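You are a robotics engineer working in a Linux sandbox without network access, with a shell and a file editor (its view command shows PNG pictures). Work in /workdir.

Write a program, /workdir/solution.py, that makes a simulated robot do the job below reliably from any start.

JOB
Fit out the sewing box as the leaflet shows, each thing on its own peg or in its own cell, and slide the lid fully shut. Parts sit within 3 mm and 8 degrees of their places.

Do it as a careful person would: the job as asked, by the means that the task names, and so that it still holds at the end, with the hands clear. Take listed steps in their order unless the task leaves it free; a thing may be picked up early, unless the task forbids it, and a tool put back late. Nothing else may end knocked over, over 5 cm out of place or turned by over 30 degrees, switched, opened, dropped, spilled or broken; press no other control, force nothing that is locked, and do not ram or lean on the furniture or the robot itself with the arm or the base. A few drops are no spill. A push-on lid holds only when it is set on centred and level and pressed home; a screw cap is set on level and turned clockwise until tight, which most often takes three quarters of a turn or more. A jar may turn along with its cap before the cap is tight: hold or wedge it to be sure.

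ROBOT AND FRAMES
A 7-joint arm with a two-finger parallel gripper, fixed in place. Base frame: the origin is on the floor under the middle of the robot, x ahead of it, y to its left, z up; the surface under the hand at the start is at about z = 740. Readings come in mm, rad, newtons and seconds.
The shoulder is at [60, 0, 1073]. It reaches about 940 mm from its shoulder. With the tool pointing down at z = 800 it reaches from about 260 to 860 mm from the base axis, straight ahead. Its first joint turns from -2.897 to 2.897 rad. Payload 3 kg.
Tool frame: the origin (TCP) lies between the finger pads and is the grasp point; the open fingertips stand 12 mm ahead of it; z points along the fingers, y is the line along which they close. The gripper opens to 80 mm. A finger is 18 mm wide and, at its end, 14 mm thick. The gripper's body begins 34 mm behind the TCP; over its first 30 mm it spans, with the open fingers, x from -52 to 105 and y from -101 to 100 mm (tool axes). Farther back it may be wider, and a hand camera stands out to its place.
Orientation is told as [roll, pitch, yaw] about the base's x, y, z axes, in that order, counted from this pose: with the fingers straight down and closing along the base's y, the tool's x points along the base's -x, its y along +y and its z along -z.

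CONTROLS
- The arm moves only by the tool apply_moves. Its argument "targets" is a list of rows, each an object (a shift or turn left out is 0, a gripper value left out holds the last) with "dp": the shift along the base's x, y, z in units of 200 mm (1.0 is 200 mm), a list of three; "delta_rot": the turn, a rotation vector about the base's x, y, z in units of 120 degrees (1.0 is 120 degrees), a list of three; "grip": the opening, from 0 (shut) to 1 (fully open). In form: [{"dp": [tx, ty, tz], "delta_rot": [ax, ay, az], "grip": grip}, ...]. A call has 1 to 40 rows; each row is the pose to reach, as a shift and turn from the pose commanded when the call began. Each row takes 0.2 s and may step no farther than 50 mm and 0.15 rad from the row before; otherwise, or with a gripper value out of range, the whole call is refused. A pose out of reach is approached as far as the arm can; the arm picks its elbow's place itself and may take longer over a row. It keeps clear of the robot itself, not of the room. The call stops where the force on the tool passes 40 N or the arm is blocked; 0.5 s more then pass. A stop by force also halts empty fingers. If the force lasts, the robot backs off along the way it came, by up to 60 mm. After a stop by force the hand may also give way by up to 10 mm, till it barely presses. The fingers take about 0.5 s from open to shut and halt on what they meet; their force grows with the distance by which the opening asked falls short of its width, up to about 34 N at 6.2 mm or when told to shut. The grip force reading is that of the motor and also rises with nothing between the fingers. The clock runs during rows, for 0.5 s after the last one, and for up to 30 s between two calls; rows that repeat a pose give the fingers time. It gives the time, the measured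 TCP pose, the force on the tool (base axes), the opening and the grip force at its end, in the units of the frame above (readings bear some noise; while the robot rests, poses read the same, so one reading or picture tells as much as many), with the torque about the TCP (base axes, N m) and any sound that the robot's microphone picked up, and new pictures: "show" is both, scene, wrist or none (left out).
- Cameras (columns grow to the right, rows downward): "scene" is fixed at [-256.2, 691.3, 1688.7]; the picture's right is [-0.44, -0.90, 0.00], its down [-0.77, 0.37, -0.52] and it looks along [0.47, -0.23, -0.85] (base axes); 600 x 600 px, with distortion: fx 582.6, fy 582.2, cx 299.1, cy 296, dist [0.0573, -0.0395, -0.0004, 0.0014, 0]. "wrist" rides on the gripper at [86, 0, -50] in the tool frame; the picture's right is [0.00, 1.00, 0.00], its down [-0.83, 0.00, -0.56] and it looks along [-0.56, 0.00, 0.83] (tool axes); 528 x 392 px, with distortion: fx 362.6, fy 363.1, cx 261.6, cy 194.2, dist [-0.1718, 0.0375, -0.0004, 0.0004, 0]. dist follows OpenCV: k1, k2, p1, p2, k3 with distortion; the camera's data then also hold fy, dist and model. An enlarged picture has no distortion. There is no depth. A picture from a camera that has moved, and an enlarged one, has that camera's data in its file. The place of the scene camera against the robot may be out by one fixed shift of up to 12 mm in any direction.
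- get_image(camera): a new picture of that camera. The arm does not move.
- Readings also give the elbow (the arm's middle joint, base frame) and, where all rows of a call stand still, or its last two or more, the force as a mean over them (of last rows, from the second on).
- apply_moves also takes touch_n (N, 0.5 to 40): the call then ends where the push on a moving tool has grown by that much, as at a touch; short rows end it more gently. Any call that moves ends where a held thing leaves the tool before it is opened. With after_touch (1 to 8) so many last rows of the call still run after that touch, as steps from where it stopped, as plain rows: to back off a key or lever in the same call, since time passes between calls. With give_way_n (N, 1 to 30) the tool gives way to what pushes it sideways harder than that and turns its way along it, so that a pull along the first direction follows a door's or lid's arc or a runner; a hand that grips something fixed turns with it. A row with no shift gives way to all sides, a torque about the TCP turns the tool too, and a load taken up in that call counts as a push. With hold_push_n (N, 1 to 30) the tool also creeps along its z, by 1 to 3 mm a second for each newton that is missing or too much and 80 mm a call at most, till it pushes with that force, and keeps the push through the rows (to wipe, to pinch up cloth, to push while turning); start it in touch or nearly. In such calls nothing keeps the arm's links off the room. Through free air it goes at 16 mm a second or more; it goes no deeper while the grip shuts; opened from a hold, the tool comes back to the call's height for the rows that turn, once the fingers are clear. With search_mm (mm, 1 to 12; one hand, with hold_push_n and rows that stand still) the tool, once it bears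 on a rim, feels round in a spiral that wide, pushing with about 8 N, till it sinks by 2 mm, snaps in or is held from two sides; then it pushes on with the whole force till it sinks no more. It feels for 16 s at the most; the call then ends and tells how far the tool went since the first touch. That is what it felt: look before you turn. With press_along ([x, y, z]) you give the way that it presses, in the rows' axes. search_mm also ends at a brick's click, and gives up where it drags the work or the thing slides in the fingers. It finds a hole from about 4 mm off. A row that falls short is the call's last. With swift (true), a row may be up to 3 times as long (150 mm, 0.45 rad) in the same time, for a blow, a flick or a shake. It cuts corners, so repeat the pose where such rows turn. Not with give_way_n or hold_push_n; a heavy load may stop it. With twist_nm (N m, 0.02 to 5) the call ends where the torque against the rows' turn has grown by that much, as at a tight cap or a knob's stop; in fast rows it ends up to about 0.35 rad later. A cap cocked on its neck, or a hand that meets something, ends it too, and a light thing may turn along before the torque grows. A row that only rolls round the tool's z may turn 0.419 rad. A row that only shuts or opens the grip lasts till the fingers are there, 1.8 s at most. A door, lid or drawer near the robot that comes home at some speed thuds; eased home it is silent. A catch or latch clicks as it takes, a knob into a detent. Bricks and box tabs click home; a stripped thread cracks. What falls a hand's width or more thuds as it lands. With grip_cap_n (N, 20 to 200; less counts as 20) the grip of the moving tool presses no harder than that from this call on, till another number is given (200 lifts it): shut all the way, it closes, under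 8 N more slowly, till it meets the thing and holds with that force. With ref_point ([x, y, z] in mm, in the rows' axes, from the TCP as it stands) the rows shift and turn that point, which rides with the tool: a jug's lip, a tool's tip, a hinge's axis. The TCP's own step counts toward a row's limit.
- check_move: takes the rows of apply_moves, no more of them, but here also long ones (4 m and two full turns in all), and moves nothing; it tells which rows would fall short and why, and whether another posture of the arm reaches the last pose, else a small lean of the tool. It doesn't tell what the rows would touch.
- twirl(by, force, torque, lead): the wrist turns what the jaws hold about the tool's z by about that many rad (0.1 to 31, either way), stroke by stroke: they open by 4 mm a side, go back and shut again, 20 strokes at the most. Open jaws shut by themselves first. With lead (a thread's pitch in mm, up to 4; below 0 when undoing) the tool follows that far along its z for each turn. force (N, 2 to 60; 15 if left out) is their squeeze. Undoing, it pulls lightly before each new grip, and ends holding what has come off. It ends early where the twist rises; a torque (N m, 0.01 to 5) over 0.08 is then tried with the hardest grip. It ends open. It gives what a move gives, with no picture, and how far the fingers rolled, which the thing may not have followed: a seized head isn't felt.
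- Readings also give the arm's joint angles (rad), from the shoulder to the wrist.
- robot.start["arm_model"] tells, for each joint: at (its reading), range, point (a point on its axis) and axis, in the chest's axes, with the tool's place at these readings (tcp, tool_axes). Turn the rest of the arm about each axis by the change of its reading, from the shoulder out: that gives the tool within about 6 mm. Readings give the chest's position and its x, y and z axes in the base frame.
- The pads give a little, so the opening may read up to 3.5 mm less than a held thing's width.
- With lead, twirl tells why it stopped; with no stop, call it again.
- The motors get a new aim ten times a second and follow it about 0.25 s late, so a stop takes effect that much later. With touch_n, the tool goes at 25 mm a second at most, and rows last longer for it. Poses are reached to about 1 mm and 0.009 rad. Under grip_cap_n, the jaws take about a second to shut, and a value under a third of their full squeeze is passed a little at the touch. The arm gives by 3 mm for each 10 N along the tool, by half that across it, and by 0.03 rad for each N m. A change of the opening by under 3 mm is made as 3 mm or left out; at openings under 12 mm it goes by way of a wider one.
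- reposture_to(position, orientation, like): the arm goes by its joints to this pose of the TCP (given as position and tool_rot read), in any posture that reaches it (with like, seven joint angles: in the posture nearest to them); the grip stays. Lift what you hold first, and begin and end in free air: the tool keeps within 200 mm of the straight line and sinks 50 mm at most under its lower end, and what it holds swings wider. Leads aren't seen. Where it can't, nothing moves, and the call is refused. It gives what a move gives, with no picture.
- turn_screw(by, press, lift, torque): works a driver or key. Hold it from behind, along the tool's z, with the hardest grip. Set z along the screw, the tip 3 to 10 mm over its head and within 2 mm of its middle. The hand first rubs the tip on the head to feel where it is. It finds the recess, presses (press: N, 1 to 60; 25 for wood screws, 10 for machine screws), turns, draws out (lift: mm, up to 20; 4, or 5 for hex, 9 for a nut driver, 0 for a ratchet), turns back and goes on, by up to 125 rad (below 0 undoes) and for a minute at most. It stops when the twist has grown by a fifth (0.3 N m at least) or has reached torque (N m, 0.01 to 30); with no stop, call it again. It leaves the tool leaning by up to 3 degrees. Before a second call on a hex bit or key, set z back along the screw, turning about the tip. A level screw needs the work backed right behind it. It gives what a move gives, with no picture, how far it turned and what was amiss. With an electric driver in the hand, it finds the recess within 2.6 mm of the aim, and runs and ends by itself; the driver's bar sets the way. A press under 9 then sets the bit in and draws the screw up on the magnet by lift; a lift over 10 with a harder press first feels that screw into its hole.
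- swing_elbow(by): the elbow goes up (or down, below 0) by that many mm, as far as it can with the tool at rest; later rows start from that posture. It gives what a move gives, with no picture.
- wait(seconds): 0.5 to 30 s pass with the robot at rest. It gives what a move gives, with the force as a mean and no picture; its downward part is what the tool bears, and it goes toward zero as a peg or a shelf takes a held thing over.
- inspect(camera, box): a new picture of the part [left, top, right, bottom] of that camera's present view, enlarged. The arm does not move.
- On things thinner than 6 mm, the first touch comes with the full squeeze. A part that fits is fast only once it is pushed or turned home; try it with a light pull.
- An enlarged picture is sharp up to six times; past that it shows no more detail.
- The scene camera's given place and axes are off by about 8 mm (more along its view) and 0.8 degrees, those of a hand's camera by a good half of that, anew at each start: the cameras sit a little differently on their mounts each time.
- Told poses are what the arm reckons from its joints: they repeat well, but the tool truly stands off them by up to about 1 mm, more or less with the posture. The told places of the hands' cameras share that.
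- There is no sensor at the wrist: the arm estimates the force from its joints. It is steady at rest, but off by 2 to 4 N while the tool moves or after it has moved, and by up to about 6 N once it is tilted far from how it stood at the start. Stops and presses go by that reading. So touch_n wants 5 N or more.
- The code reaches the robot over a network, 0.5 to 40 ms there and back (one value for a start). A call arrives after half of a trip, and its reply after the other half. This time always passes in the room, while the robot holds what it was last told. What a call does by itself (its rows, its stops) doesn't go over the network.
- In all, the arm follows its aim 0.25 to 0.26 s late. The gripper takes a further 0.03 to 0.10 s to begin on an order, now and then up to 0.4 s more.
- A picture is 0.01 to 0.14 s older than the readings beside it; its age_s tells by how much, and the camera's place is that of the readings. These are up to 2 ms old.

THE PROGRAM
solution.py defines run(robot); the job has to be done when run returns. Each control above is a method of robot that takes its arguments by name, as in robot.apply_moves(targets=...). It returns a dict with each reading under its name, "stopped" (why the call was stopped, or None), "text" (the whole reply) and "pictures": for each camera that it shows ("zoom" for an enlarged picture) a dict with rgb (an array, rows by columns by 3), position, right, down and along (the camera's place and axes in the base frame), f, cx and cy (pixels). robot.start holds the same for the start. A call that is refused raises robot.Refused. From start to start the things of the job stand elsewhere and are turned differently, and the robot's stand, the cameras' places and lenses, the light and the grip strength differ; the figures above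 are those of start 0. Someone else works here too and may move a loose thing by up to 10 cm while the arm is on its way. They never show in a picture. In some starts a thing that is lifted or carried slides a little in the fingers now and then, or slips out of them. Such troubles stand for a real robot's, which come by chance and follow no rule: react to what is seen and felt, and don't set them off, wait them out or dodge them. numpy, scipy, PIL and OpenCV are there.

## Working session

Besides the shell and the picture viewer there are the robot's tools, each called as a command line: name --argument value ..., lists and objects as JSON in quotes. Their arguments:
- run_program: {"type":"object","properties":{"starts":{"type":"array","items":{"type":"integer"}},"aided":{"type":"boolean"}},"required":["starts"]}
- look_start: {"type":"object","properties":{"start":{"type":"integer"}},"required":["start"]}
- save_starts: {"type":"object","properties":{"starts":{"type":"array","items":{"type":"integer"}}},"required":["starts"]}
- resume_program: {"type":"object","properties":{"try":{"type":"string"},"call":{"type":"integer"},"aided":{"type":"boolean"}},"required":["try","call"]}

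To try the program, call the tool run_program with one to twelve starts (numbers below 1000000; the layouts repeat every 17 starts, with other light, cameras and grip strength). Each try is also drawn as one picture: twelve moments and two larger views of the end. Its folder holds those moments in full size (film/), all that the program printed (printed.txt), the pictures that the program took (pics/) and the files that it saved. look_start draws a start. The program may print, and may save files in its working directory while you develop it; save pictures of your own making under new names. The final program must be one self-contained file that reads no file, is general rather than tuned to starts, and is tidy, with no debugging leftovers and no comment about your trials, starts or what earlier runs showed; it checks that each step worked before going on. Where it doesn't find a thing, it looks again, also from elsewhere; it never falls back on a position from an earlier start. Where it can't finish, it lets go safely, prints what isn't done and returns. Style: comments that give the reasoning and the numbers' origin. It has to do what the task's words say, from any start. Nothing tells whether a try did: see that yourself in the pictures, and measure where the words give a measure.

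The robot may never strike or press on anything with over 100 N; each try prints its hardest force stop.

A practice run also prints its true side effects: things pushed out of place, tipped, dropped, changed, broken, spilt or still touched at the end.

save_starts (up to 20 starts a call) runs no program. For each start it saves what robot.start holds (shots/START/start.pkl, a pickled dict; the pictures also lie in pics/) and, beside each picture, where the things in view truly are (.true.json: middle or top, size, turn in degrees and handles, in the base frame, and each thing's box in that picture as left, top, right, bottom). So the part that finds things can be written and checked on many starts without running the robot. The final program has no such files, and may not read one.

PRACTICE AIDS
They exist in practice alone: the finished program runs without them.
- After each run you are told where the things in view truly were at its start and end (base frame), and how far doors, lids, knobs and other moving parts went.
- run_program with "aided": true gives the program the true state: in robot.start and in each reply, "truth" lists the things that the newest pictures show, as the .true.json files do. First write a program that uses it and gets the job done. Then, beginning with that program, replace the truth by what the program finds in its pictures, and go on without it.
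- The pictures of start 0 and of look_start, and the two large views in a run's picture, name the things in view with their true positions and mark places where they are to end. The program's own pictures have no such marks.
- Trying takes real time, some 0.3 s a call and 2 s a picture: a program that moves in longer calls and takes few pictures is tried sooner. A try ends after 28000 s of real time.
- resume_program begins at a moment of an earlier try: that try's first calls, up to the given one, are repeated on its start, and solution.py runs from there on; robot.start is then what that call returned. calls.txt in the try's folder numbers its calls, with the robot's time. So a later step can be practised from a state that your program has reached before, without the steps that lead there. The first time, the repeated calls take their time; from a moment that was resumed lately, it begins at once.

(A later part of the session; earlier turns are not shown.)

```bash
cd /workdir && python3 dev/sm.py 016_start6 016_start8 | grep -v "lid depth" | cut -c1-175
```

```text
== 016_start6
[76s p16] locate thimble find0.65 find0.67 find0.37,0.26,0.23 find0.75,0.75,0.74 fit0.20 find0.45 [373.6 68.2 -0.3] tilt 96 yaw 76 | e [-0.4 0.2 -1.6] tilt 95 yaw -100.0
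[83s p18] locate bobbin fit0.52 find0.52 [280.3 -288. 1.2] tilt 90 yaw 140 | e [-0.4 0.6 -0.7] tilt 90 yaw -40.0
[93s p20] locate long divider fit0.53 find0.38,0.23 [-378.8 -25.2 3.2] tilt 93 yaw 6 | e [-0.1 0.6 -0.9] tilt 94 yaw 6.0
[93s p20] plan False cost 7.1 grip 6.0 w 13.5 rooms [10. 6.3] (tilt 12 spin -33 r 780) (tilt 15 spin 12 r 509)
[121s p22] hold 0.67 moved [-0.6 0.1 -0.1] turned [0. 0.2 -0.4] w 12.6 | e [-0.1 0.6 -0.7] tilt 91 yaw 0.0
[126s p22] STOP touch r18 [489.5, 274.7, 769.0] [0.3, 0.6, 2.8] 12.6 []
[126s p22] let go  [226. -144.7 -16.8] force [0.3 0.6 2.8]
[134s p24] locate long divider fit0.55 find0.55,0.18 [226.8 -131.8 6.3] tilt 90 yaw -0 | e [0.4 0.8 -0.7] tilt 90 yaw 0.0
[134s p24] plan False cost 19.4 grip 6.0 w 13.5 rooms [2.7 2.2] (tilt 50 spin 15 r 584) (tilt 40 spin -58 r 499)
[161s p26] hold 0.63 moved [0.4 0.4 -0.3] turned [0.2 0.1 0.2] w 12.6 | e [-0.2 -1.2 -1.3] tilt 0 yaw -75.0
[166s p26] let go  [211.3 -160.3 -5.3] force [-1.3 1.9 1.7]
   ok: lon 64/47 0.9, sho 53/40 0.9, sho 54/41 0.9, pin 69/59 0.6
[335s p52] locate orange reel fit0.68 [-3.6 123.5 8.5] tilt 0 yaw 0 | e [1. -1.2 -1.9] tilt 0 yaw -156.0
[335s p52] plan True cost 4.7 grip 1.4 w 25.9 rooms [6.6 8.5] (tilt 15 spin -52 r 785) (tilt 15 spin -41 r 711)
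[347s p54] hold 0.59 moved [-0.5 -0.1 -0.1] turned [-0.1 0.2 0.] w 25.2 | e [0.4 -1.6 -2.] tilt 0 yaw -142.0
[352s p54] let go  [-0.2 -0.2 14.3] force [0.4 0.1 1.5]
[361s p56] locate orange reel fit0.55 find0.55 HOME err 0.5 mm 0.1 deg [-0.2 -0.2 -0.4] | e [0.4 -0.9 -1.5] tilt 0 yaw -142.0
   ok: gre 63/62 0.7
[401s p64] locate purple reel fit0.66 [302.5 196.1 8.7] tilt 0 yaw -0 | e [0.6 -1.2 -1.9] tilt 0 yaw -83.0
[401s p64] plan False cost 10.3 grip 0.0 w 25.9 rooms [8.5 10.] (tilt 45 spin 119 r 872) (tilt 30 spin -77 r 558)
[415s p65] grasp False opening 39.6
[422s p67] locate purple reel fit0.69 [302.1 196.3 8.2] tilt 0 yaw -0 | e [0.5 -0.8 -2.4] tilt 0 yaw -83.0
[422s p67] plan False cost 11.6 grip 0.0 w 25.9 rooms [10. 10.] (tilt 45 spin 134 r 872) (tilt 30 spin -77 r 558)
[444s p69] hold 0.45 moved [-0.2 0.4 0.2] turned [-0.1 -0.1 0.] w 24.6 | e [0.7 -0.2 -1.6] tilt 16 yaw 68.0
[448s p69] let go  [167.6 -160.5 -2.9] force [-0.1 1.4 1.6]
   ok: pur 61/63 0.6
[490s p77] locate thimble fit0.53 find0.53 [376.4 63.9 -0.9] tilt 95 yaw 76 | e [-0.6 -0.5 -2.1] tilt 95 yaw -100.0
[490s p77] plan False cost inf grip 4.9 w 16.5 rooms [0. 0.] (tilt 140 spin 98 r 787) (tilt 30 spin -79 r 531)
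   ok: bob 49/36 0.9, bob 72/60 1.0, bob 70/55 1.7, bob 68/55 1.2
[652s p103] locate bobbin fit0.46 find0.46 [281. -291. 1.2] tilt 90 yaw 139 | e [-0.2 -0.6 -0.5] tilt 90 yaw -40.0
[652s p103] plan False cost 13.2 grip 4.5 w 20.2 rooms [4. 4.2] (tilt 30 spin -13 r 411) (tilt 30 spin -77 r 543)
[668s p105] hold 0.67 moved [0.1 0.3 0.8] turned [-0. 0.3 0.1] w 18.3 | e [0.3 -0.6 -1.] tilt 29 yaw -110.0
[672s p105] let go  [196.7 -88.7 -17.8] force [-1.1 0.4 4.4]
[680s p107] locate bobbin fit0.25 find0.72 [214.9 -133.1 7.] tilt 0 yaw 0 | e [-0.2 -0.8 -0.9] tilt 0 yaw -113.0
[680s p107] plan True cost 21.9 grip 4.9 w 20.2 rooms [9.1 1.5] (tilt 0 spin -47 r 541) (tilt 0 spin -67 r 619)
[696s p109] hold 0.41 moved [-0.2 0.2 -0.5] turned [-0.1 -0. 0.] w 19.2 | e [-0.2 -0.7 -0.8] tilt 0 yaw -113.0
[696s p109] track box True 0.67 [460.4 533.8 746.5] -44.6
[701s p109] let go  [0.5 -0.3 10.4] force [0.1 -0.4 1.2]
[711s p111] track box True 0.62 [459.6 533.4 747.2] -44.6
[711s p111] locate bobbin fit0.53 find0.54 HOME err 1.5 mm 0.1 deg [0.8 0.6 1.1] | e [0.4 -0.1 -1.6] tilt 0 yaw -113.0
[718s p113] locate tape measure fit0.73 [357.8 -183.1 9.3] tilt 0 yaw -0 | e [-0.1 -0.1 -1.4] tilt 0 yaw 131.0
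[728s p115] tab [357.8 -183.1 9.3] tilt 0 yaw 130 | e [-0.1 -0.1 -1.4] tilt 0 yaw 131.0
[728s p115] plan False cost 1.4 grip 1.4 w 50 rooms [8.3 8.3] (tilt 0 spin 79 r 547) (tilt 0 spin -61 r 541)
[750s p117] hold 0.68 moved [-0.1 0.3 -0.3] turned [-0. 0.1 0.] w 48.6 | e [0.3 -0. -1.4] tilt 0 yaw 1.0
[754s p117] STOP touch r13 [547.0, 235.0, 768.8] [-0.5, 1.7, 3.1] 48.6 []
[754s p117] let go  [196.8 -122.9 -5.6] force [-0.5 1.7 3.1]
   ok: tap 72/70 0.7, pin 54/51 1.4
[851s p135] locate thimble fit0.54 fit0.58 fit0.65 fit0.67 fit0.52 find0.53 [376.5 64.6 -0.6] tilt 95 yaw 76 | e [-0.3 -0.3 -2.] tilt 94 yaw -101.0
[851s p135] plan False cost inf grip 4.9 w 16.5 rooms [0. 0.] (tilt 140 spin 98 r 788) (tilt 30 spin -71 r 536)
[851s p135] recheck fit0.32 fit0.55 fit0.53 fit0.59 fit0.60 fit0.66 fit0.51 ['0.5', '1.5', '0.9', '0.6', '0.8', '0.7', '0.6', '295.2', '1.1', '1.2', '1.5', '1.5', '1.6', '0.6'
[856s p135] end cpu 144s mem 302 MB
== 016_start8
[67s p16] locate divider holder find0.56 find0.43 find0.51 find0.55,0.53,0.33 fit0.56 find0.56 [-250.5 -38. 9.3] tilt 0 yaw 135 
[74s p18] locate bobbin fit0.46 find0.45 [114.2 -279.9 2.8] tilt 39 yaw -45 | e [0.4 0.8 -0.8] tilt 38 yaw 131.0
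[81s p20] locate bobbin fit0.13 find0.33 [196. -288.7 1.8] tilt 90 yaw 145 | e [1.1 0.7 0.2] tilt 90 yaw -36.0
[88s p22] locate long divider fit0.45 find0.45 [-264.6 57.8 17.1] tilt 0 yaw -50 | e [1. 1.3 -0.6] tilt 0 yaw -50.0
[88s p22] plan True cost 8.8 grip 2.8 w 5 rooms [8.3 9.5] (tilt 17 spin 8 r 839) (tilt 15 spin 31 r 696)
[106s p24] hold 0.43 moved [-0.6 -0.2 1.9] turned [-0.6 -0.6 0.4] w 3.9 | e [-0. 0.8 1.] tilt 1 yaw -45.0
[114s p24] let go  [-0.7 0.1 0.3] force [-0.9 -1.4 5.4]
[123s p26] locate long divider fit0.35 find0.35 HOME err 0.5 mm 0.1 deg [0.3 0.2 -0.3] | e [0.1 0.4 -0.1] tilt 0 yaw -45.0
   ok: sho 43/39 1.7
[184s p34] locate short divider fit0.42 find0.42 [-250.3 -39.8 22.] tilt 0 yaw 45 | e [-0.6 0.1 -1.5] tilt 0 yaw 45.0
[184s p34] plan True cost 1.3 grip 0.6 w 5 rooms [9.5 10.] (tilt 15 spin 99 r 760) (tilt 15 spin -59 r 654)
[192s p35] grasp False opening 18.9
[199s p37] locate short divider fit0.36 find0.36 [-249.4 -41.1 25.4] tilt 0 yaw 45 | e [-0.9 -1.5 1.9] tilt 0 yaw 45.0
[199s p37] plan True cost 0.8 grip 0.0 w 5 rooms [7.9 10.] (tilt 15 spin 99 r 758) (tilt 15 spin -59 r 654)
[220s p39] hold 0.31 moved [-0.3 0.2 0.] turned [-0.3 0.2 0.4] w 4.1 | e [2.4 3.1 2.2] tilt 1 yaw -135.0
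[220s p39] track box True 0.47 [390.6 603.8 748.3] -45.0
[228s p39] let go  [0.3 -0. 1.6] force [-0.5 -0.6 7.9]
[238s p41] track box True 0.49 [389.9 602.4 748.] -45.4
[238s p41] locate short divider fit0.35 find0.35,0.21 HOME err 0.3 mm 0.5 deg [-0.1 -0.1 -0.2] | e [0.3 0.5 -0.2] tilt 0 yaw -135.0
   ok: pin 48/51 0.1, ora 60/48 0.6
[326s p55] locate green reel fit0.46 find0.46 [384.8 85.1 4.2] tilt 90 yaw 44 | e [0.6 -0.2 0.3] tilt 90 yaw -135.0
[326s p55] plan False cost 8.2 grip 0.0 w 25.9 rooms [4.8 10.] (tilt 45 spin 58 r 763) (tilt 30 spin -36 r 589)
[343s p57] hold 0.63 moved [-0.1 0.4 0.1] turned [-0.1 0.5 0.] w 25.0 | e [0.6 1.3 -0.9] tilt 166 yaw -152.0
[347s p57] STOP touch r12 [535.3, 344.0, 781.8] [-0.8, -1.1, -0.1] 25.0 []
[347s p57] let go  [285.7 -114. -2.9] force [-0.8 -1.1 -0.1]
   ok: gre 52/46 0.5
[393s p65] locate purple reel fit0.57 find0.57 [206.1 132. 3.1] tilt 90 yaw -43 | e [0.8 1.3 -0.4] tilt 90 yaw -42.0
[393s p65] plan False cost 3.4 grip 1.5 w 25.9 rooms [6.4 7.7] (tilt 10 spin -42 r 789) (tilt 10 spin -83 r 605)
[405s p67] hold 0.46 moved [0. 0.4 -0.5] turned [-0. 1.4 -0.1] w 24.5 | e [1.6 1.2 0.3] tilt 91 yaw -89.0
[409s p67] STOP touch r12 [538.0, 369.4, 770.5] [-0.9, 0.7, 1.8] 24.5 []
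[409s p67] let go  [228.3 -98.9 -9.4] force [-0.9 0.7 1.8]
[416s p69] locate purple reel fit0.39 find0.41 [269.6 -54.1 11.9] tilt 90 yaw 90 | e [1.3 1.2 -0.9] tilt 90 yaw -90.0
[416s p69] plan False cost 7.0 grip 0.0 w 25.9 rooms [5.3 10.] (tilt 45 spin 97 r 599) (tilt 30 spin -36 r 589)
[422s p70] grasp False opening 36.7
[428s p72] locate purple reel fit0.40 find0.40 [269.6 -55.6 12.] tilt 90 yaw -90 | e [0.3 0.2 -0.8] tilt 90 yaw -90.0
[428s p72] plan False cost 7.1 grip 0.0 w 25.9 rooms [4.9 10.] (tilt 45 spin 97 r 598) (tilt 30 spin -36 r 589)
[446s p74] hold 0.62 moved [-0.3 0.3 -0.1] turned [-0.1 0.4 -0.] w 25.0 | e [1.2 1.1 -0.] tilt 165 yaw -154.0
[450s p74] STOP touch r12 [536.1, 343.6, 781.9] [0.1, 0.3, 1.7] 25.0 []
[450s p74] let go  [244.3 -114.2 -2.6] force [0.1 0.3 1.7]
   ok: pur 51/53 0.6
[491s p82] locate thimble fit0.52 find0.51 [298.7 169.8 1.1] tilt 0 yaw -0 | e [0.9 1.5 -0.3] tilt 0 yaw -84.0
[491s p82] plan True cost 12.7 grip 1.4 w 16.5 rooms [5.8 1.8] (tilt 30 spin 112 r 828) (tilt 30 spin 80 r 706)
[500s p83] grasp False opening 28.1
[507s p85] locate thimble fit0.59 find0.59 [299.3 169.4 1.3] tilt 0 yaw -0 | e [1. 0.7 -0.] tilt 0 yaw -84.0
[507s p85] plan True cost 12.6 grip 1.4 w 16.5 rooms [6.1 1.8] (tilt 30 spin 112 r 827) (tilt 30 spin 80 r 706)
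[524s p87] hold 0.46 moved [0. -0.3 -0.] turned [-0. -0.2 0.] w 14.6 | e [1. 0.6 -1.] tilt 1 yaw -99.0
[524s p87] track box False 0.18 [389.2 601.9 748.5] -45.4
[530s p89] locate box fit0.53 find0.53 [-0. -0. 29.5] tilt 0 yaw -45 | e [0.8 0.6 -0.6] tilt 0 yaw -45.0
[536s p90] hold 0.46 moved [-0. -0.1 0.] turned [-0. -0.2 -0.] w 14.6 | e [0.6 -0.3 -0.9] tilt 0 yaw -99.0
[536s p90] track box False 0.37 [389.8 601.6 747.9] -45.4
[543s p92] locate box fit0.55 find0.55 [0. 0. 29.5] tilt 0 yaw -45 | e [0.9 0.5 -0.5] tilt 0 yaw -45.0
[549s p93] hold 0.45 moved [0. -0. -0.] turned [-0. -0. -0.] w 14.6 | e [0.3 0. -0.7] tilt 1 yaw -100.0
[549s p93] track box False 0.42 [389.9 601.5 748.] -45.4
[556s p95] locate box fit0.54 find0.54 [0. 0. 29.5] tilt 0 yaw -45 | e [0.7 0.5 -0.5] tilt 0 yaw -45.0
[563s p96] hold 0.44 moved [0. -0. 0.1] turned [-0. -0. -0.] w 14.6 | e [0. -0.2 -0.2] tilt 1 yaw -100.0
[563s p96] track box False 0.32 [389.7 601.5 748.] -45.4
[570s p98] locate box fit0.55 find0.55 [0. 0. 29.5] tilt 0 yaw -45 | e [0.9 0.9 -0.6] tilt 0 yaw -45.0
[577s p99] hold 0.45 moved [0. -0. -0.] turned [0. -0.1 0.] w 14.6 | e [0.9 0.5 -0.8] tilt 1 yaw -101.0
[582s p99] let go  [0.8 0.1 7.5] force [-0.5 1.6 0.8]
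[698s p129] locate thimble find find fit0.00 find find find NONE 
[710s p131] locate bobbin block fit0.48 find0.47 [-172.3 -168.3 15.3] tilt 0 yaw 72 | e [-0.2 1.3 0.5] tilt 0 yaw -108.0
[710s p131] plan True cost 11.2 grip 1.9 w 36.2 rooms [10. 5.] (tilt 0 spin 37 r 610) (tilt 0 spin -63 r 642)
[726s p133] hold 0.19 moved [-0.4 0.2 -0.9] turned [-0.3 0.7 -0.1] w 34.9 | e [0.6 1.2 0.8] tilt 4 yaw 135.0
[732s p133] let go  [0.1 0.2 16.5] force [1. 0.6 0.7]
[760s p139] track box False 0.43 [389.6 602.1 748.3] -45.4
[812s p154] track box False 0.31 [389.6 602.1 748.3] -45.4
[862s p167] locate bobbin block find0.26 find find0.26 fit0.27 find0.27 find0.27 NONE 
[872s p169] locate tape measure fit0.57 find0.57 [217.1 -156.6 9.8] tilt 0 yaw 0 | e [0.4 -0.2 -0.2] tilt 0 yaw -34.0
[872s p169] tab [217.1 -156.6 9.8] tilt 0 yaw -36 | e [0.4 -0.2 -0.2] tilt 0 yaw -34.0
[872s p169] plan True cost 20.6 grip 2.8 w 50 rooms [9.7 1.5] (tilt 7 spin 17 r 501) (tilt 7 spin -6 r 642)
[890s p171] hold 0.51 moved [-0.6 -0.2 -0.] turned [-0.1 0.1 0.] w 48.3 | e [0.5 0.2 -0.4] tilt 1 yaw -43.0
[890s p171] track box False 0.41 [389.7 601.4 748.1] -45.4
[896s p173] locate box fit0.37 find [0. 0. 29.5] tilt 0 yaw -45 | e [0.8 0.2 -0.8] tilt 0 yaw -45.0
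[903s p174] hold 0.51 moved [-0. -0. 0.] turned [0. 0.1 0.] w 48.3 | e [0.1 0.7 -0.2] tilt 0 yaw -43.0
[908s p174] let go  [-0.3 -0.1 20.4] force [-0.5 0.4 0.4]
[915s p176] track box False 0.35 [389.5 601.5 748.] -45.5
[915s p176] locate tape measure fit0.58 find0.57 HOME err 1.0 mm 1.9 deg [0.4 -0.6 -0.8] | e [0.2 0.3 -0.8] tilt 0 yaw -42.0
[924s p178] locate pincushion fit0.21 find0.39 [-370.9 -155.4 13.5] tilt 6 yaw 0 | e [1.6 -1. -2.6] tilt 16 yaw 74.0
[924s p178] plan True cost 21.3 grip 2.8 w 49.6 rooms [5.9 1.5] (tilt 5 spin -35 r 757) (tilt 7 spin 62 r 686)
[938s p180] hold 0.29 moved [-0.7 -0.6 2.2] turned [0.8 10.1 -0.2] w 48.6 | e [0.6 -0.2 0.3] tilt 11 yaw 146.0
[938s p180] track box True 0.56 [390.1 600.7 748.] -45.5
[944s p180] let go  [-0.5 -0.6 18.4] force [0.4 -1.6 -0.1]
[952s p182] locate pincushion fit0.43 find0.42,0.15 HOME err 1.3 mm 0.0 deg [-0.9 0.1 -0.9] | e [1. -0. -1.2] tilt 0 yaw 146.0
[1082s p213] locate thimble find find find0.16 fit0.04 find0.20 find0.24,0.20,0.20 NONE 
[1132s p226] track box False 0.36 [389.5 601.7 747.6] -45.5
[1174s p237] locate bobbin block find0.26 fit0.26 find0.26 find0.26 find find NONE 
[1174s p237] recheck fit0.49 fit0.43 ['0.4', '1.6', '0.2', '0.1', '0.3', '0.5', '0.4', '0.8', '1.0']
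[1182s p237] end cpu 232s mem 297 MB
```

```bash
cd /workdir && wc -l src/*.py && cat src/f_bench.py
```

```text
    88 src/a_head.py
   280 src/b_shapes.py
   321 src/c_vision.py
   361 src/d_things.py
   208 src/e_arm.py
   302 src/f_bench.py
   450 src/g_job.py
  2010 total
# ------------------------------------------------------------------- bench

class Stuck(Exception):
    """The job can't go on; the text tells why."""


def aimed(point, yaw, pitch, far):
    """The tool pose that puts a point in the middle of the wrist picture, so far away."""
    return shift(*point) @ turn(Z, yaw) @ turn(Y, pitch) @ DOWN @ shift(*-carry(MOUNT, far * Z))


def best_of(found):
    return max(found, key=lambda pair: pair[0])


class Bench:
    """What is known of the table and the things on it, and the ways to look and move there."""

    def __init__(self, robot, box, lid, others):
        self.robot, self.arm, self.camera, self.scene = robot, Arm(robot), Camera(), Camera()
        self.box, self.lid, self.parts = box, lid, [box, lid, *others]
        self.board = None
        self.ground, self.leaflet, self.clutter = [], [], []
        self.held, self.hold = None, None       # the part in the fingers and its pose in the tool frame

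    def known(self, *but):
        """The parts that stand somewhere known; one in the fingers doesn't count."""
        return [part for part in self.parts if part.pose is not None and part not in (self.held, *but)]

    def things(self, *but):
        return self.known(*but) + self.leaflet + self.clutter

    def obstacles(self, *but):
        return self.ground + self.things(*but)

    def cover(self, *but):
        """All that may hide something; the lid is milky enough to count."""
        return self.known(*but) + self.leaflet + [self.held] * (self.held not in (None, *but))

    def in_box(self, points):
        return (abs(carry(inv(self.box.pose), points)[..., :2]) < (118, 75.5)).all(-1)

    def on_table(self, points):
        """Which points lie where a part may be: on the table, within 16 cm of the board."""
        x, y, _ = carry(inv(self.board), points).T
        return (abs(x) < BOARD_HALF[0] + 160) & (y > -BOARD_HALF[1] - 50) & (y < BOARD_HALF[1] + 160)

    # ---- moving

    def travel(self, goal, opening=None):
        """Up, across and down to a pose, as low as leaves the hand and its load 12 mm of room."""
        arm, obstacles = self.arm, self.obstacles()
        for high in max(arm.aim[2, 3], goal[2, 3]) + np.arange(0, 400, 20):
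            start, end = raised(arm.aim, high), raised(goal, high)
            tools = np.array(route(start, end, 15))
            if clearance(obstacles, tools, OPEN, False, 15).min() < 15:
                continue
            if self.held:
                load = carry(self.hold, self.held.shape.skin)
                if distance(obstacles, np.array([carry(tool, load) for tool in tools]), 12).min() < 12:
                    continue
            if clearance(obstacles, tools, OPEN, True, 12).min() >= 12:
                break
        stride, poses = 30 if self.held else 45, []
        for a, b in itertools.pairwise([arm.aim, start, end, goal]):
            if not np.allclose(a, b):
                # The arm lags behind: a repeated row keeps it from cutting the corner.
                poses += route(a, b, stride) + [b]
        return arm.follow(poses, opening)

    # ---- looking

    def snap(self):
        view = View(self.robot.get_image(camera="wrist")["pictures"]["wrist"], self.camera, self.arm.opening)
        if self.held:
            self.held.pose = view.tool @ self.hold
        return view

    def view_from(self, goal):
        self.travel(goal, None if self.held else OPEN)
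        return self.snap()

    def overview(self, point, yaw, pitch, far):
        """A view from high above, with less pitch where the arm couldn't reach so far."""
        goals = np.array([aimed(point, yaw, less, far) for less in np.arange(pitch, -30, -3)])
        return self.view_from(goals[np.maximum(strain(goals), 6).argmin()])

    def survey(self, swing=0):
        """Two rows of four views that overlap and cover the board and 15 cm round it."""
        yaw = heading(self.board[:3, 1]) + swing
        spots = [(x, -80, 30, 340) for x in (345, 115, -115, -345)]
        spots += [(x, 170, 25, 370) for x in (-345, -115, 115, 345)]
        return [self.overview(carry(self.board, (x, y, 5)), yaw, pitch, far) for x, y, pitch, far in spots]

    def look_at(self, points, far, cover, count=2):
        """Views of these points from different sides, chosen to hide little of them."""
        centre, views = points.mean(0), []
        goals = np.array([aimed(centre, yaw, pitch, far * factor) for yaw, pitch, factor
                          in grid(np.arange(0, 360, 20), (-20, -5, 10, 25), (1, 1.4))])
        eyes = (goals @ MOUNT)[:, :3, 3]
        costs = strain(goals) + 6 * (norm(eyes - centre, axis=1) / far - 1)
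        costs[clearance(self.obstacles(), goals, OPEN, False, 25) < 20] = np.inf
        for thing in cover:
            if norm(thing.middle - centre) < thing.shape.radius + 100:
                back = inv(thing.pose)
                costs += [15 * thing.shape.hides(carry(back, points), carry(back, eye)).mean() for eye in eyes]
        while len(views) < count and np.isfinite(costs.min()):
            best = (costs + abs(spin(goals) - spin(self.arm.aim)) / 60).argmin()
            views.append(self.view_from(goals[best]))
            costs += 12 * ramp(unit(eyes - centre) @ unit(eyes[best] - centre), np.cos(0.8), np.cos(0.25))
        return views

    def look_at_part(self, part):
        points = carry(part.pose, part.kind.core[:16])
        return self.look_at(points, 145 + 0.9 * part.shape.radius, self.cover(part))

    def find(self, part, views, near=None, radius=np.inf, wanted=1):
        """Where in the views this part may be, as (likeness, pose), best first."""
        others, cover, top = self.things(part), self.cover(part), self.board[2, 3] + BOARD_HEIGHT

        def allowed(points, inside=False):
            close = True if near is None else norm((points - near)[:, :2], axis=1) < radius
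            right_side = True if part is self.box else self.in_box(points) == inside
            return close & right_side & self.on_table(points) & (distance(others, points, 1) > 0)

        found = search(part.kind, views, [top - 3], allowed, cover, wanted)
        if near is not None and part is not self.box and self.in_box(near):
            # In the box it may lie on the floor, on the block or on top of a peg.
            levels = top + np.array([SILL, RIM] if part is self.lid else [FLOOR, FLOOR + 14, FLOOR + 28])
            found += search(part.kind, views, levels, lambda points: allowed(points, True), cover)
        return distinct(part.kind, found)

    def fit(self, part, views):
        """The part's likeness and pose in the views, if it is about where it is thought to be."""
        cover, spread = self.cover(part), spread_of(1.5, min(4, 90 / part.shape.radius))
        return best_variant(part.kind, refine(part.shape, part.pose, views, spread, cover), views, cover)

    def guesses(self, part):
        """Places where the part may be, from ever wider searches."""
        if part.pose is not None:
            last = np.r_[part.middle[:2], self.board[2, 3]]
            yield part.pose
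            yield from [pose for _, pose in self.find(part, self.look_at(last[None], 300, []), last)[:2]]
        for swing in (90, 0):
            yield from [pose for _, pose in self.find(part, self.survey(swing))[:3]]
            if part is not self.box:
                views = self.look_at(self.box.middle[None], 230 + swing / 2, [], 3)
                yield from [pose for _, pose in self.find(part, views, self.box.middle, 140)[:2]]

    def locate(self, part):
        """Measure a part from close by, after searching for it if need be.
        Gives the views that show it; none if it isn't found."""
        for guess in self.guesses(part):
            part.pose = guess
            views, expected = self.look_at_part(part), part.middle
            if part is not self.box and self.in_box(expected):
                self.track(self.box, views)
            found = [self.fit(part, views)]
            if found[0][0] < 0.6:
                found += self.find(part, views, expected, 25 + 0.3 * part.shape.radius)
            if best_of(found)[0] < LIKELY:
                found += self.find(part, views, expected)
            score, pose = best_of(found)
            if score > LIKELY and norm(carry(pose, part.shape.middle) - expected) > 25:
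                part.pose = pose
                views = self.look_at_part(part)
                score, pose = self.fit(part, views)
            if score > LIKELY:
                part.pose = pose
                return views
        part.pose = None
        return []

    def find_tab(self, tape, views):
        """Turn the tape measure's pose so that x points to its metal tab.  The tab
        shows as a gap in the yellow of the case, in views that face it."""
        tab, spins = grid([25.7, 27], [-2.2, 0, 2.2], [6.5, 9, 11.5]), stances((X, 0, 360, 180))
        gap, yellow = np.zeros((2, len(spins)))
        for side in (0, 120, 240, None):
            for view in views:
                eye = carry(inv(tape.pose), view.eye)
                for i, spun in enumerate(spins):
                    points = carry(spun, tab)
                    points = carry(tape.pose, points[tape.shape.hides(points, 2 * points[0] - eye, 1)])
                    points = points[view.sees(points, self.cover())]
                    shares = sample(view.mask("yellow"), view.project(points)) / 255
                    gap[i], yellow[i] = gap[i] + (1 - shares).sum(), yellow[i] + shares.sum()
            if (gap - yellow).max() > 6 or side is None:
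                break
            undercut = carry(tape.pose @ turn(Z, side), [(23.5, 0, 1)])
            views = self.look_at(undercut, 160, self.cover(), 1)
        tape.pose = tape.pose @ spins[(gap - yellow).argmax()]

    def track(self, part, views):
        """Follow the box, or the block in it: both are light and get shoved a little.
        Tells whether the views show it near where it was."""
        cover = self.cover(part)
        poses = [refine(part.shape, part.pose, views, spread_of((mm, mm, 0.4), (0.02, 0.02, mm / 3)), cover)
                 for mm in (1.2, 3)]
        score, pose = best_of((likeness(part.kind, pose, views, cover) * handicap, pose)
                              for pose, handicap in zip(poses, (1, 0.9)))
        # Rightly placed, the box has a likeness of 0.55 or more; the block is half hidden.
        seen = score > (0.45 if part is self.box else 0.2)
        if seen:
            self.move(part, pose)
        return seen

    def move(self, base, pose):
        """Note a new pose of the box or the block; what is in the box has gone along."""
        change = pose @ inv(base.pose)
        for part in self.known(base) if base is self.box else []:
            if self.in_box(part.middle):
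                part.pose = change @ part.pose
        base.pose = pose

    def relocate(self, base):
        """Measure the box or the block anew, wherever it is now."""
        before = base.pose
        found = self.locate(base)
        after, base.pose = base.pose, before
        if not found:
            raise Stuck(f"the {base.kind.name} is no longer in sight")
        self.move(base, min((after @ same for same in base.kind.alike), key=lambda p: norm(rotvec(before, p))))

    def watch_box(self, before=None):
        """The box's pose as the fixed camera shows it.  That camera is off by a centimetre
        or two, so only the change since an earlier such pose counts: the box is moved by that."""
        whole = View(self.robot.start["pictures"]["scene"], self.scene)
        middle, half = whole.project(self.box.middle) - MARGIN, 160 * whole.scale(self.box.middle)
        corners = np.clip(np.r_[middle - half, middle + half], 0, whole.rgb.shape[0] - 2 * MARGIN)
        reply = self.robot.inspect(camera="scene", box=[int(c) for c in corners])
        views = [View(reply["pictures"]["zoom"], self.scene)]
        if before is None:
            found = search(BOX, views, [self.box.pose[2, 3]], self.on_table)
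            pose = found[0][1] if found else self.box.pose
            return pose @ half_turn(Z) if pose[:3, 0] @ self.box.pose[:3, 0] < 0 else pose
        poses = [refine(BOX.shape, before @ shift(-x), views, spread_of((4, 4, 0.05), (0.02, 0.02, 1)))
                 for x in (0, 10, 20, 30)]
        score, pose = best_of((likeness(BOX, pose, views), pose) for pose in poses)
        if score < 0.15:
            return before
        self.move(self.box, self.box.pose @ inv(before) @ pose)
        return pose

    # ---- taking stock

    def rough_board(self):
        """The board as the fixed camera shows it, good to about 3 cm."""
        picture = self.robot.start["pictures"]["scene"]
        for yaw in (0, 40, -80):
            if yaw:     # the arm may have hidden it
                self.arm.go(shift(*SHOULDER) @ turn(Z, yaw) @ shift(*-SHOULDER) @ self.arm.aim)
                picture = self.robot.get_image(camera="scene")["pictures"]["scene"]
            self.scene.balance([picture])
            board = find_board([View(picture, self.scene)], TABLE + BOARD_HEIGHT)
            if board is not None:
                return board
        raise Stuck("the blue board is not in sight")

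    def find_box(self, views):
        """Find the box, and on it calibrate the wrist camera."""
        top = self.board[2, 3] + BOARD_HEIGHT
        rough = [guess for view in views for guess in propose(BOX, BOX.usual, view, top, self.on_table, ())]
        for _, pose, _ in sorted(rough, key=lambda guess: -guess[0])[:3]:
            middle = carry(pose, BOX.shape.middle)
            around = [self.overview(middle, bearing(middle) + yaw, pitch, 290)
                      for yaw, pitch in ((-75, 5), (-40, 35), (0, -10), (45, 30), (90, 0), (130, 25))]
            # Views with the box off their middle keep its heading apart from the camera's roll.
            around += [view for view in views if view.sees(carry(pose, BOX.shape.edges[:, :3])).mean() > 0.4]
            self.camera.error = np.eye(4)
            pose = calibrate(self.camera, BOX.shape, pose, around)
            score, pose = best_of((likeness(BOX, p, around), p) for p in (pose, pose @ half_turn(Z)))
            if score > 0.15:
                return calibrate(self.camera, BOX.shape, pose, around)
        raise Stuck("the sewing box is not in sight")

    def take_stock(self):
        """Find everything before anything is moved, so that the hand can keep clear of it."""
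        self.board = self.rough_board()
        views = self.survey()
        self.camera.balance([{"rgb": view.rgb} for view in views])
        self.box.pose = self.find_box(views)
        self.board = find_board(views, self.box.pose[2, 3])
        if self.board is None:
            raise Stuck("the blue board is not in sight")
        table = Shape(1).solid((-900, 900), (-600, 600), (-200, 0))
        self.ground = [Thing(board_shape(), self.board), Thing(table, self.board)]
        self.leaflet, self.clutter = find_leaflet(views[4:], self.board), find_clutter(views, self.board)
        # Big things first: they hide the small ones.
        kinds = sorted({part.kind for part in self.parts[1:]},
                       key=lambda kind: (kind is not RACK, -kind.shape.radius, kind.name))
        sure = [self.box]
        for kind in kinds:
            parts = [part for part in self.parts if part.kind is kind]
            for part, (score, pose) in zip(parts, self.find(parts[0], views, wanted=len(parts))):
                part.pose = pose
                sure += [part] * bool(score > SURE)
        for part in self.parts:
            if part not in sure:
                self.locate(part)
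```

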